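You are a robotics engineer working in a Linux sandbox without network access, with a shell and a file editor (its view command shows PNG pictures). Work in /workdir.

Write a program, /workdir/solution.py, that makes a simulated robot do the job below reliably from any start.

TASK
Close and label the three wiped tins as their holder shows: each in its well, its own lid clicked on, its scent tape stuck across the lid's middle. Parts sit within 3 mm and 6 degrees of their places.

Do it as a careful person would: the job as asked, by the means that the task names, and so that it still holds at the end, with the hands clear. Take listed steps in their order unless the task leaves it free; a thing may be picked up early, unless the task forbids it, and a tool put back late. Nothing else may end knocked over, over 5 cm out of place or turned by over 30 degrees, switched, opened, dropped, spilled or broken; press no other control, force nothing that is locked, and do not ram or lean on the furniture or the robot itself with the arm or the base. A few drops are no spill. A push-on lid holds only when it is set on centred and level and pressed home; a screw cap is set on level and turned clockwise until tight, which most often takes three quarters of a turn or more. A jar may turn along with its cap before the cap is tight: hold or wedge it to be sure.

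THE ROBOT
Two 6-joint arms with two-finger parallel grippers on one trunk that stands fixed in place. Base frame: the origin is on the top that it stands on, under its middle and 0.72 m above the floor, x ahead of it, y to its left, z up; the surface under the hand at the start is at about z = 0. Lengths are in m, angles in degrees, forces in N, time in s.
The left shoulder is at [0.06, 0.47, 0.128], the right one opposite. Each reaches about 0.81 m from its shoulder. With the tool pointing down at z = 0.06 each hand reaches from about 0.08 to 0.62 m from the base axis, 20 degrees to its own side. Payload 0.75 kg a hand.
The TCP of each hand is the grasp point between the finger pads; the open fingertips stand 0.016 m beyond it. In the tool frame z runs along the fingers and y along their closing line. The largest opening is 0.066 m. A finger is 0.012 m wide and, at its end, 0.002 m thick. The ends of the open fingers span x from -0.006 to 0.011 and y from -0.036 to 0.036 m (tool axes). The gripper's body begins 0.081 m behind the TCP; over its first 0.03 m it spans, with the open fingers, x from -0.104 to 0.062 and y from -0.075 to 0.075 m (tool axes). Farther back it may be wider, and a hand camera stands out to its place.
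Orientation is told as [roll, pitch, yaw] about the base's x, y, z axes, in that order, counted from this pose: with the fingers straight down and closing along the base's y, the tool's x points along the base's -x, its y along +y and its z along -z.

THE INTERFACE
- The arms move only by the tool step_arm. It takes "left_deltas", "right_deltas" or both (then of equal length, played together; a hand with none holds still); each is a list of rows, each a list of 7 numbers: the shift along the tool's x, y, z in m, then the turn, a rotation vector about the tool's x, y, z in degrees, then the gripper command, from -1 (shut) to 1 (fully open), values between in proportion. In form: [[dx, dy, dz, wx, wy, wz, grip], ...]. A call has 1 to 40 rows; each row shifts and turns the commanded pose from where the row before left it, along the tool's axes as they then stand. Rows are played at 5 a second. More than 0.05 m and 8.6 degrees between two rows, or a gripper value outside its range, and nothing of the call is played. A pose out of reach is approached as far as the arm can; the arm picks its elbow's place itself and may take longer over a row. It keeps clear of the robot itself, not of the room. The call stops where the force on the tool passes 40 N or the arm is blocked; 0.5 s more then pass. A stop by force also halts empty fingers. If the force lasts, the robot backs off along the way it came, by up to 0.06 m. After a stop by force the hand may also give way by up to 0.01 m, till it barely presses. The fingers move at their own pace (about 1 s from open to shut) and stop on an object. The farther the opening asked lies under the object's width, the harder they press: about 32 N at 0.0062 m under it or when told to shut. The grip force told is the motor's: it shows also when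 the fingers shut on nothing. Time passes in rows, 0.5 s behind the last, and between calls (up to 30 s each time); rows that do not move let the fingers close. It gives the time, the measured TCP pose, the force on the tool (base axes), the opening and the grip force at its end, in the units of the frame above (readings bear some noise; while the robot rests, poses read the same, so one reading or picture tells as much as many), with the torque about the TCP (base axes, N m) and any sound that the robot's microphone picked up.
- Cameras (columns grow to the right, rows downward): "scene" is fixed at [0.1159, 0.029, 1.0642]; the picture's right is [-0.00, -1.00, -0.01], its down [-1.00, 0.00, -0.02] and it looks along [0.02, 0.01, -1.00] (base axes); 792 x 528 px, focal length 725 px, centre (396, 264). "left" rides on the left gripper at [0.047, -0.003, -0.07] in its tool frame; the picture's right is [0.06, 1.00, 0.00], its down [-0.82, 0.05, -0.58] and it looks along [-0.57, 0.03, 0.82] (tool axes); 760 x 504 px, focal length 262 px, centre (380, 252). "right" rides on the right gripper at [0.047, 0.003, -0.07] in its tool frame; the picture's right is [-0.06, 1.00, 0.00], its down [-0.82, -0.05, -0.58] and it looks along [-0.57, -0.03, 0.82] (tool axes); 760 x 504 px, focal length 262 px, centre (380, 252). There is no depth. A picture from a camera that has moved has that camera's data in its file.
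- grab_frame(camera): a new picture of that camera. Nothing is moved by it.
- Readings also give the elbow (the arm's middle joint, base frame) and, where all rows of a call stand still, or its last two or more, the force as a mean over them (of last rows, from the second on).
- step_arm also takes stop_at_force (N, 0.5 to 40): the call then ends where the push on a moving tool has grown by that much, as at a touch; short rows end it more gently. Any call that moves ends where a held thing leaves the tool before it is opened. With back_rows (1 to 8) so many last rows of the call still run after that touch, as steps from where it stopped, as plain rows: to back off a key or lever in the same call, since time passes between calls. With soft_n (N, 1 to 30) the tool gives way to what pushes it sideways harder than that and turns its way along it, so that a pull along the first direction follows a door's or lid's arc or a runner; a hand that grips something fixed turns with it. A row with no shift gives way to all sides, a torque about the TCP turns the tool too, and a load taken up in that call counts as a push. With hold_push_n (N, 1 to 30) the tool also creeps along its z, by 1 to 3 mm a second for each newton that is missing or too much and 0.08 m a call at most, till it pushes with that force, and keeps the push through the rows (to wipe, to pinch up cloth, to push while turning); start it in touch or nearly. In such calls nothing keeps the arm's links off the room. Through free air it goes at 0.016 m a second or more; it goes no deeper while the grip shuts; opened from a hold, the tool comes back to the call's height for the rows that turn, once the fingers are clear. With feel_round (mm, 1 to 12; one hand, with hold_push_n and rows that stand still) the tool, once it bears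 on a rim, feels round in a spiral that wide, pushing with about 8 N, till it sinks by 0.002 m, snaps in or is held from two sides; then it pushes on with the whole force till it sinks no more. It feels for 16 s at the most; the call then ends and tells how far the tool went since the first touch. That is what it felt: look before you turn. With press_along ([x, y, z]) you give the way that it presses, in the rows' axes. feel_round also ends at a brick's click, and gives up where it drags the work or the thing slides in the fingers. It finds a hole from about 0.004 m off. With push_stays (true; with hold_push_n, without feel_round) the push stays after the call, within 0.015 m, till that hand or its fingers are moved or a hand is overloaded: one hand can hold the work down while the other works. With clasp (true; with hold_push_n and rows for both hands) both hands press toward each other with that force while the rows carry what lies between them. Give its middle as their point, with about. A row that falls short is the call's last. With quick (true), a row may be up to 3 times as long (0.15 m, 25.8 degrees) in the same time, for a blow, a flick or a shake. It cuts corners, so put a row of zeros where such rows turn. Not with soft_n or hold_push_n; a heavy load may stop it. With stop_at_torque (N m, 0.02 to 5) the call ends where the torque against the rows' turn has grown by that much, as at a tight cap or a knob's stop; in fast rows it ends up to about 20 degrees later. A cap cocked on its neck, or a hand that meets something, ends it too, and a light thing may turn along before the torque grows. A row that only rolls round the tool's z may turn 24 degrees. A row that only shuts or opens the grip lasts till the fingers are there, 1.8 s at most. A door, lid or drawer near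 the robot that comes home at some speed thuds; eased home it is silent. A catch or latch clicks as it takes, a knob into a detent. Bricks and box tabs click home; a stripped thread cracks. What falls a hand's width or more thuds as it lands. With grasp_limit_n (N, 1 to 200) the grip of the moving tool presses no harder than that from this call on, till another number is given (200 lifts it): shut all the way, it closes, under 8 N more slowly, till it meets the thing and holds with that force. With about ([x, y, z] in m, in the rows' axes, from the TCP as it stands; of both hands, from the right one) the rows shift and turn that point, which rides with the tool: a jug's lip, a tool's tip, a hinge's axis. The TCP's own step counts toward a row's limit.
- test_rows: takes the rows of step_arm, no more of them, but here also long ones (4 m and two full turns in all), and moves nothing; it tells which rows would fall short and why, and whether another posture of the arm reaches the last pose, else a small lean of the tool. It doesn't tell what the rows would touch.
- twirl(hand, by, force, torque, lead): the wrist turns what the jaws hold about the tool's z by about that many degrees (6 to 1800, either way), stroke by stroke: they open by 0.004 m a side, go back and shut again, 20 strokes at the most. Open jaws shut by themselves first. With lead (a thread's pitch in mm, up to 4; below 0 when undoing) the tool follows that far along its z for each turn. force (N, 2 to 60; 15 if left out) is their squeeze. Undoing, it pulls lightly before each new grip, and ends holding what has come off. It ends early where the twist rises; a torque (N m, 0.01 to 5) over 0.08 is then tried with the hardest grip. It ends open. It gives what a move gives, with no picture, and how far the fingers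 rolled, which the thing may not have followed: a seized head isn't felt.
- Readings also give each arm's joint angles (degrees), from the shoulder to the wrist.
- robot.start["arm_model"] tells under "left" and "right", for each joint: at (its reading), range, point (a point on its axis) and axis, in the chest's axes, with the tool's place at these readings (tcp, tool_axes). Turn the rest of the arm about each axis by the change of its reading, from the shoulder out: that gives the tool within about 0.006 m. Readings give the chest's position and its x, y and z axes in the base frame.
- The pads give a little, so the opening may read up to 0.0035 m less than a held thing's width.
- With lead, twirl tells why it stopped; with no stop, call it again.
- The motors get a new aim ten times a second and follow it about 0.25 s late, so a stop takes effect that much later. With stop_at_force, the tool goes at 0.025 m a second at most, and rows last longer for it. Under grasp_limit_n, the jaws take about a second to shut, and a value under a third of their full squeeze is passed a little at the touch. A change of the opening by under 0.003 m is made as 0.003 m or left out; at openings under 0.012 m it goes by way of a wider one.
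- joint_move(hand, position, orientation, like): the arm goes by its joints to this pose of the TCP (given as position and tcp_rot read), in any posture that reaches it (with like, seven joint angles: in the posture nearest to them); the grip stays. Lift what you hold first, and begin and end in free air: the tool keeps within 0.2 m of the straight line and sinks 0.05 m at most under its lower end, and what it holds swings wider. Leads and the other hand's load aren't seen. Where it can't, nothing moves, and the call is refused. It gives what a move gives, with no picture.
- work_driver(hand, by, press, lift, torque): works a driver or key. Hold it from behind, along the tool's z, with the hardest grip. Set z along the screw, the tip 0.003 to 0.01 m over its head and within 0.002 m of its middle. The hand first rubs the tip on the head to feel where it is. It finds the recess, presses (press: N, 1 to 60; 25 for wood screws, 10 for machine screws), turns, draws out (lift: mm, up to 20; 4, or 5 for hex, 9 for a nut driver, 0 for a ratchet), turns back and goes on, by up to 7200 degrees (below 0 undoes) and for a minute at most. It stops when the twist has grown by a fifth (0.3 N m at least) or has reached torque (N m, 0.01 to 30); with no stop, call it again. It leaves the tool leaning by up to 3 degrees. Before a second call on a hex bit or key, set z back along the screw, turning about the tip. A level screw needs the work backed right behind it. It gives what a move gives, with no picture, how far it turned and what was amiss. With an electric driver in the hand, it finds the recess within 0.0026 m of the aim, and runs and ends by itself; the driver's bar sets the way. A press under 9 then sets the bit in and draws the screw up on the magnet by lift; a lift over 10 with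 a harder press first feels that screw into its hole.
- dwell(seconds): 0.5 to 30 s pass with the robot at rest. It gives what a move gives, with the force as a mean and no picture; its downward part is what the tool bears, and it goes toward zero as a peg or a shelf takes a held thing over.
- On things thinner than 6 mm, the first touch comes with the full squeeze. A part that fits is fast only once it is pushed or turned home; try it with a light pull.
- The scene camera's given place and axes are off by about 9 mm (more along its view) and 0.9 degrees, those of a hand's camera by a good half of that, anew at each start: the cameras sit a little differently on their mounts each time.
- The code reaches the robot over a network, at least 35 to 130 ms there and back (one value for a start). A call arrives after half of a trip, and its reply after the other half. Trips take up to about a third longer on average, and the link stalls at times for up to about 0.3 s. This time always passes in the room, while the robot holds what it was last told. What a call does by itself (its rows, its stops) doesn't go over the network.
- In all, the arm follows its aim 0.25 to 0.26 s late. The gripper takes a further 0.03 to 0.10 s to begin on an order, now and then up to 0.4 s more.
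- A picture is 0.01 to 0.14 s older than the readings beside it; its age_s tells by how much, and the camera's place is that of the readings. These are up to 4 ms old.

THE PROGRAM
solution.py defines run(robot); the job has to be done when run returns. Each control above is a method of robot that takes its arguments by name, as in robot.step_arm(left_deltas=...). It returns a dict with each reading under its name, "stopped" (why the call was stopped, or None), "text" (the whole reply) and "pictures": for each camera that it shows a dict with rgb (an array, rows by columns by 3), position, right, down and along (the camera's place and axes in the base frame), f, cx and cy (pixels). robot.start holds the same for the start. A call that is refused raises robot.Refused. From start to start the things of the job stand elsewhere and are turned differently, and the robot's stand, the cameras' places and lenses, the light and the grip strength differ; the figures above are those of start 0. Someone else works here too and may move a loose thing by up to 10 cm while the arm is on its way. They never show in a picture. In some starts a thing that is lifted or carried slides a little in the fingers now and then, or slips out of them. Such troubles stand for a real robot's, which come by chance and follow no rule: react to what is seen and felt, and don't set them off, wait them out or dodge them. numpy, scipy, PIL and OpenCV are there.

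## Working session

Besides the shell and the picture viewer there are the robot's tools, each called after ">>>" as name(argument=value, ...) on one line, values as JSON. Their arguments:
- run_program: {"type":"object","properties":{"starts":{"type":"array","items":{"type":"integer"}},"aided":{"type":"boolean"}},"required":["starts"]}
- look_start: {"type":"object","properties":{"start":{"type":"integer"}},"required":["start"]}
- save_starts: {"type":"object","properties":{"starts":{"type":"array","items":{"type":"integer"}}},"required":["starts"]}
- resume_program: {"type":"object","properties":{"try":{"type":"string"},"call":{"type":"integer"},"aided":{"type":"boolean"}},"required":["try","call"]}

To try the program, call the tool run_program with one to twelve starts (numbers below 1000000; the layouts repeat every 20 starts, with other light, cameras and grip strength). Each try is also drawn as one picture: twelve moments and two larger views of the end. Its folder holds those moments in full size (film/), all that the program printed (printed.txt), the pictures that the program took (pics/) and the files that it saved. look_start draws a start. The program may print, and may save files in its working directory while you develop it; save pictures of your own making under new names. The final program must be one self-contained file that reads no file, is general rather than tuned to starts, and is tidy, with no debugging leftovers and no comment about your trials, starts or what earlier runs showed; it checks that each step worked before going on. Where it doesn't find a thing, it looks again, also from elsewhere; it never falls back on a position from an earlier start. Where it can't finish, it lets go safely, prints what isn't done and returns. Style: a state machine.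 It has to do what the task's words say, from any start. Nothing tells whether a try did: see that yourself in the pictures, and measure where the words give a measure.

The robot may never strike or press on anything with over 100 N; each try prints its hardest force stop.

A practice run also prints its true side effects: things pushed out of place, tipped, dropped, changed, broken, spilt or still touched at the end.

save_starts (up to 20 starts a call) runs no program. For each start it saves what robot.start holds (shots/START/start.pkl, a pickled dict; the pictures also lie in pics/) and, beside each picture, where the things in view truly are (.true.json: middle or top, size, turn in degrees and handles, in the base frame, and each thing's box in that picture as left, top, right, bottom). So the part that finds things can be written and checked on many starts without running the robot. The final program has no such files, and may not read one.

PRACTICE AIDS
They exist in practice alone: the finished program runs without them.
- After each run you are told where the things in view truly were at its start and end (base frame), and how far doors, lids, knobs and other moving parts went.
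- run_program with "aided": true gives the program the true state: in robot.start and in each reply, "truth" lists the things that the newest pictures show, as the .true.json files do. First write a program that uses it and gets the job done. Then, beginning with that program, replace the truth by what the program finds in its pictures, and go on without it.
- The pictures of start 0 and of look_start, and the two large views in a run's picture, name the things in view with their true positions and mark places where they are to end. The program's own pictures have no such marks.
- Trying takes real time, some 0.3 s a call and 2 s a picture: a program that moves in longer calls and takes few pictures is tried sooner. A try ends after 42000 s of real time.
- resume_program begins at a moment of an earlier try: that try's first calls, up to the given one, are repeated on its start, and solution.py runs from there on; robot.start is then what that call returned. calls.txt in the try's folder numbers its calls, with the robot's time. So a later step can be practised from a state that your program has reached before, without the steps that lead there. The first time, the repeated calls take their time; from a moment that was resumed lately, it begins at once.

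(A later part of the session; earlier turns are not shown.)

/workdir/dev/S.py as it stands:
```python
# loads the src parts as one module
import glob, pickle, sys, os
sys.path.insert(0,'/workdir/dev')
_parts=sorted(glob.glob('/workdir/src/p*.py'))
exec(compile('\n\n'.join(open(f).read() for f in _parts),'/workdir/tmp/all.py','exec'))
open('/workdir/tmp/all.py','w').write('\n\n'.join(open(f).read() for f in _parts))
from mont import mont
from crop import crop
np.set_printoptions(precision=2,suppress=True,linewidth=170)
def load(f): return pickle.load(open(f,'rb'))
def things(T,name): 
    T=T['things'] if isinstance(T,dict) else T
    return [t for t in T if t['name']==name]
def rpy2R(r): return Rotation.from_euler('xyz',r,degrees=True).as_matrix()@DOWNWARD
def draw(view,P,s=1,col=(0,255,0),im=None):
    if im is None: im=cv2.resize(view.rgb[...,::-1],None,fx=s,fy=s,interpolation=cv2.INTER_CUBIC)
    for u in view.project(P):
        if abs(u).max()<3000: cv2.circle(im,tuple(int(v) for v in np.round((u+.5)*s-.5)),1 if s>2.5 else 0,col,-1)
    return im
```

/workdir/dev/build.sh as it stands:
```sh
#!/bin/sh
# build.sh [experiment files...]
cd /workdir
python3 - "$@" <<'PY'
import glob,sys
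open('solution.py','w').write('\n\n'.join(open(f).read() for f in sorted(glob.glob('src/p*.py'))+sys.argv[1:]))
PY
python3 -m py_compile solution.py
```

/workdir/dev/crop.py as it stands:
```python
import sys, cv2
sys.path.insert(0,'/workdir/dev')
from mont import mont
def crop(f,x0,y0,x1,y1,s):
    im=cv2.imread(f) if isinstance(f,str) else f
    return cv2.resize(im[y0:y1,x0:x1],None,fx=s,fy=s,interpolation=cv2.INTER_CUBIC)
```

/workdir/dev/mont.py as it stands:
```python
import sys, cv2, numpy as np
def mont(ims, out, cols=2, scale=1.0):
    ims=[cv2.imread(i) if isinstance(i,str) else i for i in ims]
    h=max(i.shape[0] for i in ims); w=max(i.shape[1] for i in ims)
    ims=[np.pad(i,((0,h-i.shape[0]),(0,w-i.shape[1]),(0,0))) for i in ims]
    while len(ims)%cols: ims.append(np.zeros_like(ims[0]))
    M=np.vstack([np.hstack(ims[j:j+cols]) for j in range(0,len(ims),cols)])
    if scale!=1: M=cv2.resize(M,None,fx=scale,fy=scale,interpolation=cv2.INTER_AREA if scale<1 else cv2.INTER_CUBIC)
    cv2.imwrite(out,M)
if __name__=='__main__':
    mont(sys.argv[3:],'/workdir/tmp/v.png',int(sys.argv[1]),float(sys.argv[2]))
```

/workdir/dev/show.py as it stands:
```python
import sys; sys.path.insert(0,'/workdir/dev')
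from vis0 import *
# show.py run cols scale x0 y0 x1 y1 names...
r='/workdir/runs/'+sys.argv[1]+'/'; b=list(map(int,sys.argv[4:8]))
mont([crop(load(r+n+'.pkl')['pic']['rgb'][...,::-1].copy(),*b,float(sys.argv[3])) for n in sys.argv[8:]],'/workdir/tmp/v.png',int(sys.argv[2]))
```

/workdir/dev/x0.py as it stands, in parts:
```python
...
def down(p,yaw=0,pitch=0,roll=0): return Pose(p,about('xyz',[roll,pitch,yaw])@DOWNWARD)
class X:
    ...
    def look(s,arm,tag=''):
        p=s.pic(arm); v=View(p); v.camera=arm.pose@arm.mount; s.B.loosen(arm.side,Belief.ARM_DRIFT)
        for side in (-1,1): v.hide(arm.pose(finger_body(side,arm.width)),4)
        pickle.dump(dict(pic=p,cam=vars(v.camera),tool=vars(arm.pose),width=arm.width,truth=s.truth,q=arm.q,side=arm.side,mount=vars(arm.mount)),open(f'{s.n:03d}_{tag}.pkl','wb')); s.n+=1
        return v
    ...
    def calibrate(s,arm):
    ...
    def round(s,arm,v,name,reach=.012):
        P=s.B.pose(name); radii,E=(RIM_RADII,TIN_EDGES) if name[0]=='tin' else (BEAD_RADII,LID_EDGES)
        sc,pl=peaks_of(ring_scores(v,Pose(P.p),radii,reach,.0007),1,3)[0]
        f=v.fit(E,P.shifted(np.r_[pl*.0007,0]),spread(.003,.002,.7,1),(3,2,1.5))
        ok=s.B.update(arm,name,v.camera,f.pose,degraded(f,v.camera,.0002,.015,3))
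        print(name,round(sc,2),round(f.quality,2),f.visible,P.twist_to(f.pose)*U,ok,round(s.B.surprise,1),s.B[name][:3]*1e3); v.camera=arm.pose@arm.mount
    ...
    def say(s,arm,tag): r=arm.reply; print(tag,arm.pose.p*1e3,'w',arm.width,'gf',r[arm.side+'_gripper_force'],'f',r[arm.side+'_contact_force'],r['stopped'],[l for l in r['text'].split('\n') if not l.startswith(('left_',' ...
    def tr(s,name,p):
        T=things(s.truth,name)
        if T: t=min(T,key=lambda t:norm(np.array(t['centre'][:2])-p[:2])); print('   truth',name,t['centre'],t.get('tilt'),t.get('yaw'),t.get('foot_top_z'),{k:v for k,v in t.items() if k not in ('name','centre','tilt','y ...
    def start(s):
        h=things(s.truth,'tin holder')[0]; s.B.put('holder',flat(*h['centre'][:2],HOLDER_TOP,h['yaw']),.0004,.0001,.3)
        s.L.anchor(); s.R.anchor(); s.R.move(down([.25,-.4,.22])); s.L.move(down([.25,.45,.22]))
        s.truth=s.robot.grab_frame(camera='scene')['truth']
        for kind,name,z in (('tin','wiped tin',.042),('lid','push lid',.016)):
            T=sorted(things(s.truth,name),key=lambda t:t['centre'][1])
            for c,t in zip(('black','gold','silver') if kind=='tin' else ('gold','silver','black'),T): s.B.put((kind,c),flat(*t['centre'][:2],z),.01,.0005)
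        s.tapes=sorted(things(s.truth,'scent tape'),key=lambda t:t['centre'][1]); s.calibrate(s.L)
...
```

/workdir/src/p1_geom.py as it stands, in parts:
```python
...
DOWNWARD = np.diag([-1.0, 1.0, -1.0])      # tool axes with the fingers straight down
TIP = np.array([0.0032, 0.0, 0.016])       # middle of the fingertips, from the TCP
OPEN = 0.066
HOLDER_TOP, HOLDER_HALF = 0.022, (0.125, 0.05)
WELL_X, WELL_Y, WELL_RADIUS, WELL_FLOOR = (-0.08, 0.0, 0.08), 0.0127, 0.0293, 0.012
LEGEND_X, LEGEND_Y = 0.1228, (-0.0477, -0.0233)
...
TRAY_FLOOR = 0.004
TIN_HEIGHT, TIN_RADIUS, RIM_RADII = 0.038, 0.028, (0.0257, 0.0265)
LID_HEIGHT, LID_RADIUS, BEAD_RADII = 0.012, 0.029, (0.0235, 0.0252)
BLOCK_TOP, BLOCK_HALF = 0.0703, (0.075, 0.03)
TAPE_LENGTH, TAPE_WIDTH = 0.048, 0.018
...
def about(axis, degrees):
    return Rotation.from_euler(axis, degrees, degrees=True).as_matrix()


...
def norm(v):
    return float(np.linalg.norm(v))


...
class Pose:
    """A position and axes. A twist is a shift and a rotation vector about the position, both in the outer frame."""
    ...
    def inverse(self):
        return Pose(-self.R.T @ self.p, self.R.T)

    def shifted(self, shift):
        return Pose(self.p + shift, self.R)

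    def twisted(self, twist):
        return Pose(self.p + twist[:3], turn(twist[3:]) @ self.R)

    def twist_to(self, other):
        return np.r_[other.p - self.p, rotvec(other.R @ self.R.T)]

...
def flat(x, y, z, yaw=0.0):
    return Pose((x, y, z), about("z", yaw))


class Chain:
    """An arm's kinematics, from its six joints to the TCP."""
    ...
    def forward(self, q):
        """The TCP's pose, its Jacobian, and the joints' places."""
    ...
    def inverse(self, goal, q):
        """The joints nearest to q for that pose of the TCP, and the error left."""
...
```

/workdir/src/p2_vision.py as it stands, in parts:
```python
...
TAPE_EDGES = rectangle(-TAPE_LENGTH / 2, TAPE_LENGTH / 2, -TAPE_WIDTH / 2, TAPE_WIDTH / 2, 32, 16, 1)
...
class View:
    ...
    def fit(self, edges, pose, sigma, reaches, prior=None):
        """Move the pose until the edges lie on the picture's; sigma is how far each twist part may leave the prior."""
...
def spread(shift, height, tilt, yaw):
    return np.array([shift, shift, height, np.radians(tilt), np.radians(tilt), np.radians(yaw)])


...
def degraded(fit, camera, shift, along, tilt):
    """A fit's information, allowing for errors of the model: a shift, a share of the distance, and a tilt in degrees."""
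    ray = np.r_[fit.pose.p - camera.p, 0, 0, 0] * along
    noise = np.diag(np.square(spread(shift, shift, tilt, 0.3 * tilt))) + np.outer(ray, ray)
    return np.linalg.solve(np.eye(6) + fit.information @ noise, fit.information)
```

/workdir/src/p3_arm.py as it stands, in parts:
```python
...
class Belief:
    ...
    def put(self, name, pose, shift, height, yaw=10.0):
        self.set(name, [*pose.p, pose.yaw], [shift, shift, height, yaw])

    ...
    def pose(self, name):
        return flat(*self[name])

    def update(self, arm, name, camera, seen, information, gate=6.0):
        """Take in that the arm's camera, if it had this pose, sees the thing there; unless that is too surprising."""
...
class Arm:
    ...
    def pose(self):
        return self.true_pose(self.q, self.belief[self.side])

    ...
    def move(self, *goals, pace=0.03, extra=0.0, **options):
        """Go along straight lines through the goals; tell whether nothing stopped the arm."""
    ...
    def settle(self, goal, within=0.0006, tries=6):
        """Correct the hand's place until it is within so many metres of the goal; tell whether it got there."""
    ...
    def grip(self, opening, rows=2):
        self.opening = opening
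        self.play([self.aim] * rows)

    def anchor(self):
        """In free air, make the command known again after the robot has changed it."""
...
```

```bash
cd /workdir && head -112 runs/011_start0/printed.txt | cut -c1-170
```

```text
mount [ 48.69  -3.75 -69.26]
holder left 0.93 424 [-8.93 17.92  4.82  1.23  4.8  -1.17] True 2.5
holder left 0.91 394 [-0.85 -1.07 -0.9  -0.17  0.61 -0.12] True 2.0
holder left 0.85 424 [ 0.62 -0.09  0.94 -0.01  0.63 -0.  ] True 2.7
left [ 2.15  0.19 -0.01 -2.71 -4.57  3.13] [-9.65  2.51  0.11]
('tin', 'gold') 0.85 0.52 180 [ 3.24 -2.75  1.78  0.1  -0.09 -0.  ] True 1.0 [342.57 390.38  42.12]
('tin', 'gold') 0.88 0.51 180 [-0.39 -0.28  1.21  0.24 -0.34  0.  ] True 1.0 [342.29 390.44  42.22]
at [345.79 389.98  36.74] w 0.0659 gf 0.1 f [1.0, 0.4, -2.3] None []
shut [345.69 389.87  36.74] w 0.0545 gf 19.0 f [0.5, -0.5, -0.1] None []
inhand 0.59 126 [ 3.49  0.   -5.49] [ 0.71  0.03 -0.75 -0.25 -0.97  0.  ]
up [345.59 389.06  99.88] w 0.0545 gf 19.2 f [0.5, -0.2, -7.2] None []
   truth wiped tin [0.338, 0.392, 0.087] 0 -87.0 [0.067, 0.106] {}
   est [342.09 389.08 105.36] [341.38 389.11 106.11]
holder left 0.87 159 [ 0.05 -1.1  -0.98 -0.08  0.21 -0.11] True 2.3
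over [277.3  185.12  57.67] w 0.0545 gf 19.4 f [-3.2, 3.6, -4.4] None []
[-0.17  0.29 -0.16  0.06 -0.04 -0.09]
in [277.41 184.65  41.06] w 0.0547 gf 19.7 f [-0.8, 2.5, 17.3] None []
[-0.28  0.76 13.44  0.51  0.39  0.23]
('tin', 'gold') 0.79 0.59 180 [ 1.04 -0.65  2.38  0.11 -0.23  0.  ] True 0.9 [274.16 184.53  48.76]
   truth wiped tin [0.273, 0.185, 0.029] 0 -86.0 [0.01, 0.048] {}
   well [272.84 185.42  21.99]
('tin', 'black') 0.86 0.51 180 [ 1.09 -0.44  1.95 -0.07 -0.07  0.  ] True 1.1 [345.74 316.59  42.14]
('tin', 'black') 0.96 0.75 180 [-1.55 -0.8   2.21 -0.07 -0.31  0.  ] True 2.6 [345.34 316.38  42.31]
at [348.38 316.29  37.76] w 0.0657 gf 0.0 f [-4.9, 3.6, -1.8] None []
shut [348.38 316.29  37.76] w 0.0545 gf 18.8 f [-2.6, 0.8, 0.3] None []
inhand 0.53 127 [ 3.05  0.   -4.55] [ 0.32  0.44 -0.61  1.33 -1.   -0.  ]
up [348.57 316.63 100.35] w 0.0545 gf 19.0 f [-0.2, 0.9, -6.9] None []
   truth wiped tin [0.344, 0.317, 0.086] 0 -86.0 [0.067, 0.105] {}
   est [345.52 316.61 104.89] [345.2  317.05 105.51]
holder left 0.73 198 [-0.15  0.03  0.1  -0.14 -0.17  0.09] True 1.0
over [278.77 105.92  58.6 ] w 0.0545 gf 18.2 f [2.1, -2.8, -5.8] None []
[ 0.26 -0.46 -0.17 -0.05 -0.11  0.09]
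in [279.8  104.39  43.33] w 0.0545 gf 19.1 f [-1.0, 2.0, 16.3] None []
[-0.77  1.07 12.09  0.49  0.42  0.39]
('tin', 'black') 0.85 0.48 180 [-0.07  0.38  1.3  -0.01  0.08 -0.  ] True 0.4 [276.95 105.03  48.77]
   truth wiped tin [0.276, 0.105, 0.029] 0 -86.0 [0.01, 0.048] {}
   well [275.66 105.46  21.97]
('tin', 'silver') 0.78 0.54 180 [ 1.97 -1.31  1.72  0.14 -0.2   0.  ] True 0.9 [336.41 467.66  42.11]
('tin', 'silver') 0.78 0.66 180 [-0.73  0.08  1.18  0.21 -0.1   0.  ] True 0.9 [336.2  467.63  42.21]
at [339.17 468.06  37.02] w 0.0655 gf 0.1 f [-1.6, -0.1, -1.6] None []
shut [339.16 468.17  37.02] w 0.0545 gf 19.0 f [2.0, -1.3, 0.0] None []
inhand 0.64 124 [ 2.96  0.   -5.19] [ 0.38 -0.06 -0.75  0.31 -0.25  0.  ]
up [339.01 468.76  99.87] w 0.0545 gf 18.6 f [1.0, -0.9, -6.6] None []
   truth wiped tin [0.334, 0.47, 0.086] 0 -86.0 [0.067, 0.105] {}
   est [336.06 468.79 105.06] [335.68 468.74 105.82]
holder left 0.77 172 [ 0.05 -0.49  0.06 -0.01  0.14 -0.01] True 0.8
over [281.37  26.36  56.93] w 0.0545 gf 18.5 f [-4.3, 5.3, -3.6] None []
[ 0.47 -0.84  0.85 -0.22 -0.12  0.12]
in [282.    24.91  43.77] w 0.0545 gf 19.2 f [-0.2, -1.8, 15.3] None []
[-0.15  0.61 11.01  0.42  0.33  0.21]
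('tin', 'silver') 0.76 0.61 180 [ 0.98 -0.54  1.79  0.03  0.01 -0.  ] True 0.8 [279.49  25.15  50.52]
   truth wiped tin [0.28, 0.025, 0.029] 0 -86.0 [0.01, 0.048] {}
   well [278.44  25.52  21.97]
('lid', 'gold') 0.75 0.73 180 [ 1.12  0.76 -0.85 -0.04  0.1   0.  ] True 0.4 [264.85 312.72  15.95]
('lid', 'gold') 0.76 0.6 180 [ 0.51 -0.17  0.42 -0.09 -0.24 -0.  ] True 1.5 [264.97 312.74  16.01]
at [268.46 312.12  23.35] w 0.0655 gf 0.0 f [0.8, -0.1, 4.9] None []
shut [268.35 312.47  22.98] w 0.058 gf 30.9 f [-1.6, 2.2, 5.5] None []
inhand 0.68 168 [3.5  0.   7.33] [-0.06  0.49 -0.83  2.17 -1.33 -0.01]
up [269.25 312.79  99.78] w 0.058 gf 31.2 f [-0.7, -1.1, -6.2] None []
   truth push lid [0.265, 0.313, 0.088] 0 -86.0 [0.081, 0.094] {}
   est [265.77 312.77  92.43] [265.83 313.27  93.26]
('tin', 'gold') 0.72 0.61 104 [-0.22  0.39  3.29  0.01  0.01 -0.  ] True 1.5 [273.75 184.58  49.69]
over [277.53 184.87  72.04] w 0.058 gf 31.3 f [1.3, -2.2, -0.4] None []
[-0.35 -0.3  -0.01 -0.    0.02 -0.03]
on [277.84 184.31  58.15] w 0.058 gf 31.4 f [-0.2, 1.4, 8.3] None []
[-0.66  0.26 10.88  0.03 -0.02 -0.03]
   truth push lid [0.274, 0.184, 0.045] 0 -86.0 [0.039, 0.051] {}
push 10 [277.72 184.28  57.68] w 0.058 gf 31.0 f [-1.0, 2.4, 12.3] None []
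[-0.54  0.29 11.35  0.05  0.07 -0.02]
push 20 [277.26 184.15  56.41] w 0.058 gf 31.4 f [-0.6, 2.0, 23.4] None ['heard: snap']
[-0.08  0.42 12.62  0.46  0.35  0.08]
push 30 [278.47 183.53  41.9 ] w 0.056 gf 25.0 f [2.3, 4.1, 17.4] None []
[-1.29  1.04 27.13  0.64  0.88  0.2 ]
   truth push lid [0.273, 0.183, 0.044] 0 -89.0 [0.038, 0.05] {}
   truth wiped tin [0.273, 0.183, 0.029] 0 -87.0 [0.01, 0.048] {}
up [272.35 183.38  72.77] w 0.0657 gf 0.1 f [0.7, 0.5, -7.3] None []
   truth push lid [0.273, 0.183, 0.044] 0 -89.0 [0.038, 0.05] {}
('lid', 'black') 0.72 0.59 180 [ 2.78 -0.26 -0.11 -0.05 -0.08  0.  ] True 0.3 [256.63 463.73  16.  ]
('lid', 'black') 0.75 0.43 180 [ 1.2   0.82  0.62 -0.15 -0.12  0.  ] True 3.7 [256.97 464.2   16.08]
at [260.62 463.88  22.86] w 0.0657 gf 0.1 f [-2.3, -1.4, 3.1] None []
shut [260.32 463.9   22.93] w 0.0578 gf 31.7 f [-2.5, -0.2, 0.5] None []
inhand 0.51 164 [3.66 0.   6.78] [ 1.02  0.38 -0.58  0.58 -3.48 -0.  ]
up [260.51 463.24 100.07] w 0.0578 gf 31.0 f [0.9, 0.0, -7.5] None []
   truth push lid [0.254, 0.464, 0.088] 0 -86.0 [0.082, 0.094] {}
   est [256.86 463.23  93.29] [255.84 463.6   93.86]
('tin', 'black') 0.7 0.62 105 [-1.12 -0.71 -0.37 -0.04 -0.02 -0.  ] True 1.3 [276.59 105.17  49.06]
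over [281.34 105.52  70.53] w 0.0578 gf 31.5 f [-0.3, 1.0, -2.7] None []
[-0.07 -0.36  0.31 -0.24  0.09  0.05]
on [282.56 103.9   59.15] w 0.0578 gf 31.5 f [0.0, -1.6, 9.3] None []
[-1.29  1.26  8.69  0.17  0.26  0.22]
   truth push lid [0.278, 0.103, 0.046] 4 -88.0 [0.038, 0.055] {}
push 10 [282.45 104.02  58.08] w 0.0578 gf 30.9 f [-0.6, 1.2, 13.4] None []
[-1.19  1.14  9.76  0.37  0.25  0.22]
push 20 [281.62 104.25  55.91] w 0.0578 gf 31.4 f [-2.2, 1.3, 22.9] None ['heard: snap']
[-0.35  0.91 11.93  0.56  0.24  0.34]
push 30 [282.82 103.76  37.29] w 0.0555 gf 13.2 f [3.0, -1.4, 20.0] None []
[-1.55  1.4  30.55  1.23  0.75  0.27]
   truth push lid [0.276, 0.103, 0.044] 0 -89.0 [0.038, 0.05] {}
   truth wiped tin [0.276, 0.103, 0.029] 0 -87.0 [0.01, 0.048] {}
up [279.55 105.66  67.38] w 0.0655 gf 0.1 f [0.2, 0.1, -6.9] None []
   truth push lid [0.275, 0.107, 0.044] 0 -88.0 [0.038, 0.05] {}
('lid', 'silver') 0.18 0.14 180 [-12.02  -2.65   1.43  -0.02  -0.08  -0.  ] True 1.3 [247.57 385.42  16.06]
('lid', 'silver') 0.11 0.08 180 [-4.19  4.36  0.33 -0.    0.   -0.  ] False 10.3 [247.57 385.42  16.06]
at [250.9  386.19  22.96] w 0.0655 gf 0.1 f [7.3, -4.3, -3.0] None []
shut [251.03 387.    23.09] w 0.0515 gf 0.0 f [6.7, -1.8, -4.3] None []
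inhand 0.11 143 [3.32 0.   6.9 ] [ 0.64  0.05  0.45 -0.72 -0.44  0.  ]
up [251.71 386.79  99.2 ] w 0.0515 gf 0.1 f [1.0, -0.3, -7.3] None []
   truth push lid [0.335, 0.428, 0.01] 0 -77.0 [0.004, 0.016] {}
   est [248.39 386.79  92.3 ] [247.76 386.83  91.84]
('tin', 'silver') 0.72 0.68 108 [ 1.11  3.23  1.22  0.01 -0.    0.  ] True 3.8 [279.4   25.73  50.83]
over [282.94  26.28  72.64] w 0.0515 gf 0.0 f [-7.3, 12.4, -0.7] None []
[ 0.42 -0.54  0.09 -0.17 -0.06  0.11]
```

```bash
cd /workdir
sed -i 's/0.0127, 0.0293, 0.012/0.0127, 0.0293, 0.010/; s/(0.0257, 0.0265)/(0.026, 0.0268)/' src/p1_geom.py
grep -n grab runs/011_start0/calls.txt | tail -12; sed -n 140,150p runs/011_start0/calls.txt; python3 - <<'EOF'
import pickle
s=pickle.load(open('/workdir/shots/0/start.pkl','rb')); print(s['arm_model']['right']); print(s['text'])
EOF
```

```text
125:125 143.3 s grab_frame
127:127 146.8 s grab_frame
136:136 155.7 s grab_frame
140:140 162.9 s grab_frame
144:144 166.3 s grab_frame
146:146 170.0 s grab_frame
149:149 172.2 s grab_frame
154:154 177.5 s grab_frame
156:156 181.0 s grab_frame
165:165 189.9 s grab_frame
169:169 196.5 s grab_frame
173:173 199.9 s grab_frame
140 162.9 s grab_frame
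141 164.3 s step_arm
142 165.5 s step_arm
143 166.3 s joint_move
144 166.3 s grab_frame
145 169.9 s step_arm
146 170.0 s grab_frame
147 171.2 s step_arm
148 172.2 s step_arm
149 172.2 s grab_frame
150 173.5 s step_arm
{'at': [53.72, 26.47, 0.0, 54.91, 0.05, 99.57, 53.66], 'range': [[-175.0, 175.0], [-104.0, 70.0], [0.0, 0.0], [2.0, 178.0], [-175.0, 175.0], [-105.0, 126.0], [-175.0, 175.0]], 'point': [[0.06, -0.47, -0.048], [0.06, -0.47, 0.0], [0.06, -0.47, 0.0], [0.1707, -0.3192, 0.242], [0.2877, -0.1598, 0.272], [0.3462, -0.0801, 0.287], [0.3451, -0.0815, 0.1823]], 'axis': [[0.0, 0.0, 1.0], [-0.8061, 0.5918, 0.0], [0.0, 0.0, 0.0], [-0.8061, 0.5918, 0.0], [0.5851, 0.797, 0.1499], [-0.8062, 0.5917, 0.0009], [-0.0105, -0.0128, -0.9999]], 'slides': [False, False, False, False, False, False, False], 'tcp': [0.3442, -0.0827, 0.0873], 'tool_axes': [[-1.0, -0.0003, 0.0097], [-0.0004, 0.9999, -0.0128], [-0.0097, -0.0128, -0.9999]]}
t: 0.0
left_position: [0.3361, 0.2501, 0.2377]
left_tcp_rot: [0.3, 0.6, -0.1]
left_contact_force: [-0.7, 0.7, -1.0]
left_ft_torque: [0.0, -0.07, -0.01]
left_width: 0.0659
left_gripper_force: 0.0
left_joint angles: [38.5, -0.8, 0.0, 89.1, 0.1, 92.4, 38.4]
left_elbow: [0.1032, 0.436, 0.4291]
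right_position: [0.3443, -0.0828, 0.2153]
right_tcp_rot: [-0.7, 0.6, 0.0]
right_contact_force: [0.6, 0.1, 0.1]
right_ft_torque: [0.0, -0.04, 0.0]
right_width: 0.0659
right_gripper_force: 0.2
right_joint angles: [53.7, 26.5, 0.0, 54.9, 0.0, 99.6, 53.7]
right_elbow: [0.1709, -0.319, 0.3701]
chest position: [0.0001, -0.0002, 0.128]
chest axes: [[1.0, -0.0002, 0.0], [0.0002, 1.0, 0.0], [0.0, 0.0, 1.0]]
```

```bash
cd /workdir && cat > dev/c2.py <<'EOF'
from S import *
def tapeR(yaw,t,flip=1): return about('z',yaw)@about('y',-(90-t))@about('z',90*flip)@DOWNWARD
st=load('shots/0/start.pkl'); K=Chain(st['arm_model']['right'],np.array(st['chest position']))
def solve(G,flip):
    q=np.radians([40,20,80,0,80,40-90*flip]); q=K.inverse(Pose([.25,-.2,.15],tapeR(0,90,flip)),q)[0]; P=K.forward(q)[0]; tw=P.twist_to(G)
    for k in range(1,21): q,m=K.inverse(P.twisted(tw*k/20),q)
    return np.degrees(q).round(0) if m<1e-4 else None
for name,p in (('tape0',(.232,-.13,.07)),('tape17',(.155,-.033,.07)),('farwell0',(.273,.185,.053)),('near0',(.28,.025,.053)),('far',(.277,.255,.053))):
    for t in (30,45,60):
        for az in ((-20,0,20) if name[0]=='t' else (30,60,90)):
            tip=np.array(p)-(0 if name[0]=='t' else .015)*about('z',az)[:,0]
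            G=Pose(tip,tapeR(az,t))@Pose(-TIP); print(name,t,az,solve(G,1),'wrist',(G.p-.2*G.R[:,2]).round(2))
for i in range(20):
    import json
    T=json.load(open(glob.glob(f'shots/{i}/pics/*scene.true.json')[0])); h=things(T,'tin holder'); 
    if h: H=flat(*h[0]['centre'][:2],0,h[0]['yaw']); print(i,[round(norm(H([x,WELL_Y,0])[:2]-[.06,-.47]),3) for x in WELL_X],[ (t['centre'][:2],t['yaw']) for t in things(T,'scent tape')][:3])
EOF
python3 dev/c2.py
```

```text
tape0 30 -20 [ 90.  25. 106. -55.  84.  45.] wrist [ 0.06 -0.06  0.18]
tape0 30 0 [ 92.  16. 121. -67.  70.  44.] wrist [ 0.04 -0.13  0.18]
tape0 30 20 [ 91.   8. 135. -85.  55.  46.] wrist [ 0.06 -0.19  0.18]
tape0 45 -20 [ 86.  18. 107. -45.  76.  35.] wrist [ 0.09 -0.07  0.22]
tape0 45 0 [ 87.  10. 119. -54.  61.  28.] wrist [ 0.08 -0.13  0.22]
tape0 45 20 [ 85.   2. 130. -64.  45.  21.] wrist [ 0.09 -0.18  0.22]
tape0 60 -20 [ 79.  13. 107. -32.  69.  23.] wrist [ 0.13 -0.09  0.26]
tape0 60 0 [ 79.   7. 115. -36.  57.   9.] wrist [ 0.12 -0.13  0.26]
tape0 60 20 [ 77.   1. 123. -37.  45.  -9.] wrist [ 0.13 -0.16  0.26]
tape17 30 -20 [ 99.  41.  76. -50.  99.  38.] wrist [-0.02  0.03  0.18]
tape17 30 0 [102.  31.  95. -59.  81.  37.] wrist [-0.03 -0.03  0.18]
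tape17 30 20 [102.  22. 112. -72.  65.  37.] wrist [-0.02 -0.09  0.18]
tape17 45 -20 [ 95.  35.  79. -40.  90.  34.] wrist [0.01 0.02 0.22]
tape17 45 0 [ 97.  26.  94. -47.  74.  27.] wrist [ 0.   -0.03  0.22]
tape17 45 20 [ 97.  17. 108. -55.  58.  20.] wrist [ 0.01 -0.08  0.22]
tape17 60 -20 [ 91.  29.  82. -28.  82.  28.] wrist [0.05 0.01 0.26]
tape17 60 0 [ 92.  22.  93. -32.  69.  14.] wrist [ 0.05 -0.03  0.26]
tape17 60 20 [ 91.  16. 103. -35.  56.  -1.] wrist [ 0.05 -0.07  0.26]
farwell0 30 30 [ 86.  53.  56. -67.  52.   2.] wrist [0.1  0.09 0.16]
farwell0 30 60 [ 77.  40.  82. -92.  15.  11.] wrist [0.17 0.01 0.16]
farwell0 30 90 [  65.   41.   80.   86.   21. -189.] wrist [ 0.27 -0.02  0.16]
farwell0 45 30 [ 83.  56.  43. -42.  59. -22.] wrist [0.13 0.1  0.21]
farwell0 45 60 [ 76.  42.  68. -25.  28. -56.] wrist [0.19 0.04 0.21]
farwell0 45 90 [  67.   43.   67.   32.   32. -135.] wrist [0.27 0.02 0.21]
farwell0 60 30 None wrist [0.16 0.13 0.24]
farwell0 60 60 [ 75.  51.  44.  -9.  56. -72.] wrist [0.21 0.08 0.24]
farwell0 60 90 [  69.   52.   43.   12.   57. -116.] wrist [0.27 0.06 0.24]
near0 30 30 [ 84.  26. 108. -90.  44.  35.] wrist [ 0.1  -0.07  0.16]
near0 30 60 [  70.   19.  122. -156.   22.   73.] wrist [ 0.18 -0.15  0.16]
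near0 30 90 [  54.   22.  117.  110.   33. -224.] wrist [ 0.28 -0.18  0.16]
near0 45 30 [ 80.  24. 101. -60.  39.   3.] wrist [ 0.13 -0.06  0.21]
near0 45 60 [ 69.  17. 113. -49.   9. -35.] wrist [ 0.19 -0.12  0.21]
near0 45 90 [  57.   20.  109.   64.   26. -176.] wrist [ 0.28 -0.14  0.21]
near0 60 30 [ 76.  25.  91. -30.  46. -27.] wrist [ 0.17 -0.03  0.24]
near0 60 60 [ 68.  20.  99.  -8.  31. -76.] wrist [ 0.22 -0.08  0.24]
near0 60 90 [  60.   22.   97.   24.   37. -137.] wrist [ 0.28 -0.1   0.24]
far 30 30 None wrist [0.1  0.16 0.16]
far 30 60 [ 78.  54.  54. -51.  21. -31.] wrist [0.17 0.08 0.16]
far 30 90 [  68.   55.   53.   55.   24. -154.] wrist [0.27 0.05 0.16]
far 45 30 None wrist [0.13 0.17 0.21]
far 45 60 [ 77.  64.  25. -17.  48. -66.] wrist [0.19 0.11 0.21]
far 45 90 [  69.   65.   24.   19.   50. -118.] wrist [0.27 0.09 0.21]
far 60 30 None wrist [0.17 0.2  0.24]
far 60 60 None wrist [0.21 0.15 0.24]
far 60 90 None wrist [0.27 0.13 0.24]
0 [0.689, 0.615, 0.542] [([0.253, -0.18], 5.0), ([0.249, -0.084], -2.0), ([0.251, -0.132], 3.0)]
1 [0.653, 0.581, 0.513] [([0.244, -0.202], 8.0), ([0.236, -0.107], 1.0), ([0.24, -0.154], 6.0)]
2 [0.626, 0.55, 0.474] [([0.2, -0.24], 17.0), ([0.176, -0.148], 10.0), ([0.188, -0.194], 15.0)]
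3 [0.608, 0.53, 0.454] [([0.205, -0.256], 6.0), ([0.199, -0.16], -1.0), ([0.202, -0.208], 4.0)]
4 [0.627, 0.551, 0.477] [([0.2, -0.232], 8.0), ([0.192, -0.136], 1.0), ([0.196, -0.184], 6.0)]
5 [0.737, 0.663, 0.59] [([0.247, -0.128], 17.0), ([0.224, -0.034], 10.0), ([0.235, -0.081], 15.0)]
6 [0.701, 0.625, 0.549] [([0.209, -0.175], -21.0), ([0.248, -0.087], -28.0), ([0.228, -0.131], -23.0)]
7 [0.626, 0.55, 0.474] [([0.201, -0.215], -1.0), ([0.207, -0.119], -8.0), ([0.204, -0.167], -3.0)]
8 [0.635, 0.559, 0.484] [([0.209, -0.256], 6.0), ([0.204, -0.16], -1.0), ([0.206, -0.208], 4.0)]
9 [0.652, 0.575, 0.499] [([0.194, -0.197], 10.0), ([0.183, -0.102], 3.0), ([0.188, -0.15], 8.0)]
10 [0.595, 0.568, 0.551] [([0.24, -0.177], -10.0), ([0.261, -0.083], -17.0), ([0.25, -0.13], -12.0)]
11 [0.518, 0.544, 0.58] [([0.203, -0.235], 8.0), ([0.196, -0.139], 1.0), ([0.199, -0.187], 6.0)]
12 [0.626, 0.55, 0.474] [([0.215, -0.218], 2.0), ([0.217, -0.122], -5.0), ([0.216, -0.17], 0.0)]
13 [0.634, 0.556, 0.479] [([0.201, -0.212], 0.0), ([0.206, -0.116], -7.0), ([0.204, -0.164], -2.0)]
14 [0.675, 0.598, 0.521] [([0.223, -0.17], 10.0), ([0.211, -0.075], 3.0), ([0.217, -0.123], 8.0)]
15 [0.723, 0.647, 0.572] [([0.248, -0.171], 7.0), ([0.24, -0.076], 0.0), ([0.244, -0.123], 5.0)]
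16 [0.661, 0.588, 0.518] [([0.262, -0.211], 10.0), ([0.25, -0.116], 3.0), ([0.256, -0.164], 8.0)]
17 [0.707, 0.629, 0.552] [([0.17, -0.129], -2.0), ([0.179, -0.033], -9.0), ([0.174, -0.081], -4.0)]
18 [0.757, 0.68, 0.604] [([0.223, -0.115], -3.0), ([0.232, -0.02], -10.0), ([0.228, -0.067], -5.0)]
19 [0.642, 0.569, 0.498] [([0.277, -0.26], 9.0), ([0.267, -0.164], 2.0), ([0.272, -0.212], 7.0)]
```

```bash
cd /workdir && cat >> dev/x0.py <<'EOF'
def tapeR(yaw,t,phi=0): return about('z',yaw)@about('y',-(90-t))@about('z',90)@DOWNWARD@about('y',phi)
def tipat(p,R): return Pose(p,R)@Pose(-TIP)
class XT(X):
    def resume(s):
        s.truth=s.robot.grab_frame(camera='scene')['truth']
        h=things(s.truth,'tin holder')[0]; s.B.put('holder',flat(*h['centre'][:2],HOLDER_TOP,h['yaw']),.0004,.0001,.3)
        s.L.anchor(); s.R.anchor(); s.L.move(s.L.pose.shifted([0,0,.08])); s.calibrate(s.L); s.L.move(down([.25,.45,.22])); s.calibrate(s.R); s.R.move(down([.25,-.3,.2]))
        s.truth=s.robot.grab_frame(camera='scene')['truth']
        for n,t in zip(('FIG','AMBER','PINE'),sorted(things(s.truth,'scent tape'),key=lambda t:t['centre'][1])): s.B.put(n,flat(*t['centre'][:2],BLOCK_TOP,t['yaw']),.005,.0003,3)
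        for c,wx in (('gold',-.08),('black',0),('silver',.08)): s.B.put(('lid',c),Pose(s.B.pose('holder')([wx,WELL_Y,0.028])),.001,.0003)
    def tape(s,arm,v,name,reach=(8,5,3,2)):
        P=s.B.pose(name); f=v.fit(TAPE_EDGES,P,spread(.006,.001,.5,4),reach)
        ok=s.B.update(arm,name,v.camera,f.pose,degraded(f,v.camera,.0002,.01,3))
        print(name,round(f.quality,2),f.visible,P.twist_to(f.pose)*U,ok,round(s.B.surprise,1),s.B[name]*[1e3,1e3,1e3,1]); v.camera=arm.pose@arm.mount
    def picktape(s,name,t=40,g=.008,phi=0,lift=.001):
        A=s.R; B=s.B; A.opening=.03
        def G(back,up=0,tt=t):
            P=B.pose(name); R=tapeR(P.yaw,tt,phi); return tipat(P([-TAPE_LENGTH/2+g,0,lift+up])-back*tapeR(P.yaw,tt)[:,2],R)
        A.move(G(.06,.03,80),G(.05,.01,60)); s.tape(A,s.look(A,'tape_far'),name)
        A.move(G(.025)); s.tape(A,s.look(A,'tape_near'),name,(4,3,2)); A.opening=.022
        A.settle(G(.02),.001); A.move(G(0),pace=.005); A.settle(G(0)); s.look(A,'tape_at'); s.say(A,'at'); print(A.pose.twist_to(G(0))*U)
        held=A.pose.inverse()@Pose(B.pose(name)([-TAPE_LENGTH/2+g,0,0]),B.pose(name).R@about('y',t))@Pose([TAPE_LENGTH/2-g,0,0]); held.p[1]=0
        A.grip(0,4); s.look(A,'tape_shut'); s.say(A,'shut'); s.tr('scent tape',A.pose.p)
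        A.move(A.pose.shifted([0,0,.05]),pace=.006); s.look(A,'tape_up'); s.say(A,'up'); s.tr('scent tape',A.pose.p); print('   est',(A.pose@held).p*1e3,(A.pose@held).tilt,held.p*1e3)
        return held
EOF
cat > dev/e8.py <<'EOF'
def run(robot):
    robot.start.setdefault('arm_model',pickle.load(open('/workdir/shots/0/start.pkl','rb'))['arm_model'])
    s=XT(robot); s.resume(); A=s.R; B=s.B; L=s.L
    for name,colour,t,az in (('FIG','gold',35,40),('PINE','black',50,30)):
        g=.008; held=s.picktape(name,40,g); C=B.pose(('lid',colour)).p; u=about('z',az)[:,0]; side=about('z',az)[:,1]
        def G(h,t,back=0): return tipat(C+u*(-TAPE_LENGTH/2+g+back)+[0,0,h],tapeR(az,t))
        free=TAPE_LENGTH-g
        A.move(tipat(C+[-.01,-.08,.09],tapeR(az,t)),G(.06,t)); s.round(A,s.look(A,'lid'),('lid',colour),.004); C=B.pose(('lid',colour)).p
        L.opening=OPEN; Rl=about('z',az-90)@about('y',-25)@DOWNWARD; L.move(Pose(C+side*.09+[0,0,.09],about('z',az-90)@DOWNWARD),Pose(C+side*.065+[0,0,.035],Rl))
        h0=free*np.sin(np.radians(t))
        for k,h in enumerate([h0+.003,h0-.002,h0-.007,h0*.5,.007,.004]):
            a=min(h,h0); G1=G(h,t,free-np.sqrt(free**2-a**2)*(1 if h>=h0 else .99))
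            A.move(G1,pace=.004); A.settle(G1,.0008,3); s.say(A,f'h{h:.3f}'); s.look(L,f'side{k}'); s.tr('scent tape',C)
            if k in (1,5): s.look(A,f'own{k}')
        print('C',C*1e3)
        A.grip(.008,3); s.look(L,'open'); s.tr('scent tape',C)
        A.move(A.pose.shifted(-u*.012+[0,0,.002]),pace=.003); s.look(L,'back1'); s.tr('scent tape',C)
        A.move(A.pose.shifted(-u*.02+[0,0,.012]),pace=.004); s.look(L,'back2'); s.look(A,'own_back'); s.tr('scent tape',C)
        A.move(A.pose.shifted([0,0,.06])); s.look(L,'end'); s.tr('scent tape',C)
        L.move(L.pose.shifted([0,0,.08]),down([.25,.45,.22])); A.move(tipat([.24,-.15,.18],tapeR(0,70)))
EOF
dev/build.sh dev/x0.py dev/e8.py
```

```text
(no output)
```

>>> resume_program(try="011_start0", call=143, aided=true)

```text
start 0: the program ran to its end; ended at 326 s after 135 calls; force stops 2, the hardest at 40 N; side effects: scent tape pine is still touched; picture: runs/012_start0/film.png
truly, at the start (base frame, m): tin holder middle [0.263, 0.105, 0.011], turned -88.0 degrees; wiped tin middle [0.339, 0.393, 0.023], turned -86.0 degrees; scent tape middle [0.253, -0.18, 0.07], turned 5.0 degrees; wiped tin middle [0.344, 0.317, 0.023], turned -86.0 degrees; scent tape middle [0.249, -0.084, 0.07], turned -2.0 degrees; wiped tin middle [0.334, 0.469, 0.023], turned -86.0 degrees; scent tape middle [0.251, -0.132, 0.07], turned 3.0 degrees; push lid middle [0.264, 0.312, 0.01], turned -86.0 degrees; push lid middle [0.254, 0.464, 0.01], turned -86.0 degrees; push lid middle [0.259, 0.388, 0.01], turned -86.0 degrees; tape block middle [0.278, -0.131, 0.035], turned -88.0 degrees; paper tissue middle [0.415, -0.087, 0.0], its own corners [[0.343, -0.074, 0.0], [0.397, -0.158, 0.0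], [0.487, -0.101, 0.0], [0.433, -0.017, 0.0]], 100% lying open; crumpled tissue middle [0.355, 0.224, 0.009], its own corners [[0.328, 0.26, 0.006], [0.334, 0.197, 0.0], [0.382, 0.194, 0.0], [0.376, 0.249, 0.001]], 61% lying open; scale light button middle [0.462, 0.033, 0.024], slid to -0.0 (shut 0.0, open 0.001); lighter middle [0.444, 0.268, 0.006], turned -60.0 degrees; scale tare button middle [0.46, 0.05, 0.024], slid to -0.0 (shut 0.0, open 0.001)
truly, at the end (base frame, m): tin holder middle [0.263, 0.108, 0.011], turned -87.0 degrees; wiped tin middle [0.355, -0.021, 0.019], turned -30.0 degrees; scent tape middle [0.168, 0.054, 0.02], turned 74.0 degrees; wiped tin middle [0.276, 0.108, 0.029], turned -81.0 degrees; scent tape middle [0.241, -0.142, 0.16], turned 20.0 degrees; wiped tin middle [0.281, 0.028, 0.029], turned -85.0 degrees; scent tape middle [0.253, -0.131, 0.07], turned 4.0 degrees; push lid middle [0.168, 0.044, 0.006], turned -57.0 degrees; push lid middle [0.276, 0.108, 0.044], turned -83.0 degrees; push lid middle [0.259, 0.388, 0.01], turned -86.0 degrees; tape block middle [0.281, -0.13, 0.035], turned -87.0 degrees; enamel tray middle [0.299, 0.39, 0.005], turned -86.0 degrees; spoon middle [0.34, -0.285, 0.009], turned 6.0 degrees; paper tissue middle [0.415, -0.087, 0.0], its own corners [[0.343, -0.074, 0.0], [0.397, -0.158, 0.0], [0.487, -0.101, 0.0], [0.433, -0.017, 0.0]], 100% lying open; probe thermometer middle [0.501, 0.43, 0.009], turned 22.0 degrees; tin lid middle [0.455, 0.346, 0.006], turned -90.0 degrees
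truly, parts that move: scale light button slides from 0 (shut) to 1 (open) mm: -0 at the start, -0 to -0 on the way, -0 at the end; scale tare button slides from 0 (shut) to 1 (open) mm: -0 at the start, -0 to -0 on the way, -0 at the end; lighter button slides from 0 (shut) to 4 (open) mm: -0 at the start, -0 to -0 on the way, -0 at the end; scale power button slides from 0 (shut) to 1 (open) mm: -0 at the start, -0 to -0 on the way, -0 at the end
0 gf 29.8 f [-1.2, -1.4, 6.5] None []
   truth scent tape [0.272, 0.194, 0.055] 1 41.0 [0.05, 0.059] {}
C [270.78 188.54  50.  ]
   truth scent tape [0.272, 0.193, 0.052] 0 41.0 [0.05, 0.054] {}
   truth scent tape [0.262, 0.186, 0.058] 15 42.0 [0.053, 0.063] {}
   truth scent tape [0.242, 0.17, 0.068] 51 43.0 [0.055, 0.081] {}
   truth scent tape [0.248, 0.161, 0.105] 32 5.0 [0.088, 0.123] {}
PINE 0.56 96 [ 2.1  -0.41 -0.18 -0.02  0.01 -0.57] True 0.4 [250.51 -84.31  70.3   -2.45]
PINE 0.88 96 [-1.17  0.08  0.67  0.14 -0.14  0.13] True 0.7 [249.99 -84.16  70.31  -2.49]
at [221.77 -79.24  81.3 ] w 0.022 gf 0.0 f [0.6, 7.2, 1.5] None []
[ 0.13 -0.49  0.3  -0.32  0.06 -0.06]
shut [221.78 -80.44  81.81] w 0.0 gf 30.8 f [0.8, 3.3, -0.3] None []
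   truth scent tape [0.238, -0.089, 0.061] 140 170.0 [0.047, 0.075] {}
up [221.43 -79.87 128.75] w 0.0 gf 31.2 f [0.6, -2.1, -8.7] None []
   truth scent tape [0.245, -0.081, 0.111] 33 -1.0 [0.097, 0.125] {}
   est [246.15 -84.91 107.83] 40.09174748866541 [ 3.83  0.   32.55]
('lid', 'black') 0.19 0.27 138 [ 3.    4.64 -0.57  0.01  0.1   0.  ] True 2.7 [275.49 109.76  50.06]
h0.034 [264.1  108.62 113.76] w 0.0 gf 31.5 f [-5.5, -2.7, 21.9] None ['stops so far: 2, the hardest at 40 N']
   truth scent tape [0.286, 0.125, 0.105] 24 38.0 [0.098, 0.112] {}
h0.029 [262.19 107.83 112.86] w 0.0002 gf 31.7 f [-1.4, 5.6, 22.9] None ['stops so far: 2, the hardest at 40 N']
   truth scent tape [0.285, 0.123, 0.105] 27 35.0 [0.097, 0.112] {}
h0.024 [260.09 107.45 111.96] w 0.0 gf 32.1 f [-1.4, 3.8, 23.2] None ['stops so far: 2, the hardest at 40 N']
   truth scent tape [0.283, 0.123, 0.103] 24 34.0 [0.096, 0.109] {}
h0.015 [258.28 106.86 110.47] w 0.0002 gf 32.3 f [-0.1, 5.4, 29.4] None ['stops so far: 2, the hardest at 40 N']
   truth scent tape [0.28, 0.123, 0.104] 32 34.0 [0.095, 0.112] {}
h0.007 [254.78 104.67 108.39] w 0.0 gf 31.9 f [0.4, -3.9, 24.3] None ['stops so far: 2, the hardest at 40 N']
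   truth scent tape [0.285, 0.108, 0.098] 36 1.0 [0.089, 0.107] {}
h0.004 [250.28 103.02  89.59] w 0.0 gf 31.4 f [-1.7, -3.0, 19.7] None ['stops so far: 2, the hardest at 40 N']
   truth scent tape [0.275, 0.106, 0.086] 66 28.0 [0.07, 0.103] {}
C [275.49 109.76  50.06]
   truth scent tape [0.269, 0.115, 0.082] 90 61.0 [0.066, 0.098] {}
   truth scent tape [0.26, 0.108, 0.082] 100 74.0 [0.063, 0.101] {}
   truth scent tape [0.245, 0.1, 0.069] 127 139.0 [0.052, 0.086] {}
   truth scent tape [0.244, 0.107, 0.068] 137 112.0 [0.049, 0.087] {}
```

```bash
cd /workdir && head -48 runs/012_start0/printed.txt | cut -c1-170; ls runs/012_start0/*.pkl | xargs -n1 basename | tr '\n' ' '; python3 dev/show.py 012_start0 4 1 190 60 570 340 $(cd runs/012_start0; ls *.pkl | head -20 | sed 's/.pkl//')
```

```text
mount [ 48.66  -3.71 -69.39]
holder left 0.51 424 [ -7.79 -28.3    1.42   1.62   3.26  -1.31] True 4.0
holder left 0.51 424 [ 0.28  2.64  2.26 -1.61  3.03  0.02] True 5.6
holder left 0.48 424 [ 8.4  17.73  0.3   0.93  0.36  0.61] False 5.6
left [-1.65 -0.3   0.04 -2.4  -2.32 -0.55] [-24.68  22.22  -0.67]
mount [ 41.16  -1.55 -66.76]
holder right 0.46 412 [  1.76 -36.57   1.01  -0.24   2.43  -2.57] False 5.6
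holder right 0.42 375 [  2.56 -40.19  -1.25   0.07   3.53  -2.66] False 5.6
holder right 0.45 424 [  0.17 -32.92   0.13   0.84   3.07  -2.68] False 5.6
right [0. 0. 0. 0. 0. 0.] [0. 0. 0.]
FIG 0.91 96 [-1.82 -2.38  0.3   0.08  0.   -3.18] True 0.7 [ 252.59 -179.87   70.3     3.53]
FIG 0.88 96 [-1.36 -1.97 -0.17  0.13  0.19  0.22] True 0.8 [ 252.62 -180.41   70.31    3.56]
at [ 224.39 -179.     81.94] w 0.022 gf 0.1 f [0.4, -1.5, 3.5] None []
[-0.17  0.03 -0.34 -0.09  0.05  0.2 ]
shut [ 224.59 -178.8    82.34] w 0.0 gf 30.5 f [0.7, 0.3, 4.0] None []
   truth scent tape [0.252, -0.179, 0.074] 33 6.0 [0.065, 0.082] {}
up [ 224.53 -178.85  129.92] w 0.0 gf 30.3 f [0.7, 0.3, -8.3] None []
   truth scent tape [0.25, -0.18, 0.107] 46 5.0 [0.09, 0.124] {}
   est [ 249.72 -180.71  108.86] 40.16215702314664 [ 3.11  0.   32.74]
('lid', 'gold') 0.75 0.67 153 [-0.43  1.24 -0.42 -0.15  0.03  0.  ] True 0.3 [270.78 188.54  50.  ]
h0.026 [251.26 176.78  85.12] w 0.0 gf 30.5 f [-1.3, -15.3, -2.9] None []
   truth scent tape [0.274, 0.194, 0.065] 38 43.0 [0.05, 0.079] {}
h0.021 [251.15 175.78  78.92] w 0.0 gf 30.2 f [0.4, -0.1, -6.9] None []
   truth scent tape [0.275, 0.194, 0.061] 27 43.0 [0.05, 0.073] {}
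h0.016 [249.33 175.07  74.52] w 0.0 gf 30.3 f [-2.3, -20.5, 1.9] None []
   truth scent tape [0.274, 0.194, 0.059] 23 42.0 [0.05, 0.068] {}
h0.011 [248.11 174.08  70.63] w 0.0 gf 30.6 f [0.9, 11.2, 0.3] None []
   truth scent tape [0.273, 0.194, 0.057] 9 41.0 [0.05, 0.065] {}
h0.007 [246.6  172.87  66.03] w 0.0 gf 31.0 f [-1.5, -19.9, 3.0] None []
   truth scent tape [0.272, 0.193, 0.055] 1 42.0 [0.05, 0.06] {}
h0.004 [247.19 173.28  65.14] w 0.0 gf 29.8 f [-1.2, -1.4, 6.5] None []
   truth scent tape [0.272, 0.194, 0.055] 1 41.0 [0.05, 0.059] {}
C [270.78 188.54  50.  ]
   truth scent tape [0.272, 0.193, 0.052] 0 41.0 [0.05, 0.054] {}
   truth scent tape [0.262, 0.186, 0.058] 15 42.0 [0.053, 0.063] {}
   truth scent tape [0.242, 0.17, 0.068] 51 43.0 [0.055, 0.081] {}
   truth scent tape [0.248, 0.161, 0.105] 32 5.0 [0.088, 0.123] {}
PINE 0.56 96 [ 2.1  -0.41 -0.18 -0.02  0.01 -0.57] True 0.4 [250.51 -84.31  70.3   -2.45]
PINE 0.88 96 [-1.17  0.08  0.67  0.14 -0.14  0.13] True 0.7 [249.99 -84.16  70.31  -2.49]
at [221.77 -79.24  81.3 ] w 0.022 gf 0.0 f [0.6, 7.2, 1.5] None []
[ 0.13 -0.49  0.3  -0.32  0.06 -0.06]
shut [221.78 -80.44  81.81] w 0.0 gf 30.8 f [0.8, 3.3, -0.3] None []
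   truth scent tape [0.238, -0.089, 0.061] 140 170.0 [0.047, 0.075] {}
up [221.43 -79.87 128.75] w 0.0 gf 31.2 f [0.6, -2.1, -8.7] None []
   truth scent tape [0.245, -0.081, 0.111] 33 -1.0 [0.097, 0.125] {}
   est [246.15 -84.91 107.83] 40.09174748866541 [ 3.83  0.   32.55]
('lid', 'black') 0.19 0.27 138 [ 3.    4.64 -0.57  0.01  0.1   0.  ] True 2.7 [275.49 109.76  50.06]
h0.034 [264.1  108.62 113.76] w 0.0 gf 31.5 f [-5.5, -2.7, 21.9] None ['stops so far: 2, the hardest at 40 N']
000_tape_far.pkl 001_tape_near.pkl 002_tape_at.pkl 003_tape_shut.pkl 004_tape_up.pkl 005_lid.pkl 006_side0.pkl 007_side1.pkl 008_own1.pkl 009_side2.pkl 010_side3.pkl 011_side4.pkl 012_side5.pkl 013_own5.pkl 014_open.pkl 015_back1.pkl 016_back2.pkl 017_own_back.pkl 018_end.pkl 019_tape_far.pkl 020_tape_near.pkl 021_tape_at.pkl 022_tape_shut.pkl 023_tape_up.pkl 024_lid.pkl 025_side0.pkl 026_side1.pkl 027_own1.pkl 028_side2.pkl 029_side3.pkl 030_side4.pkl 031_side5.pkl 032_own5.pkl 033_open.pkl 034_back1.pkl 035_back2.pkl 036_own_back.pkl 037_end.pkl 
```

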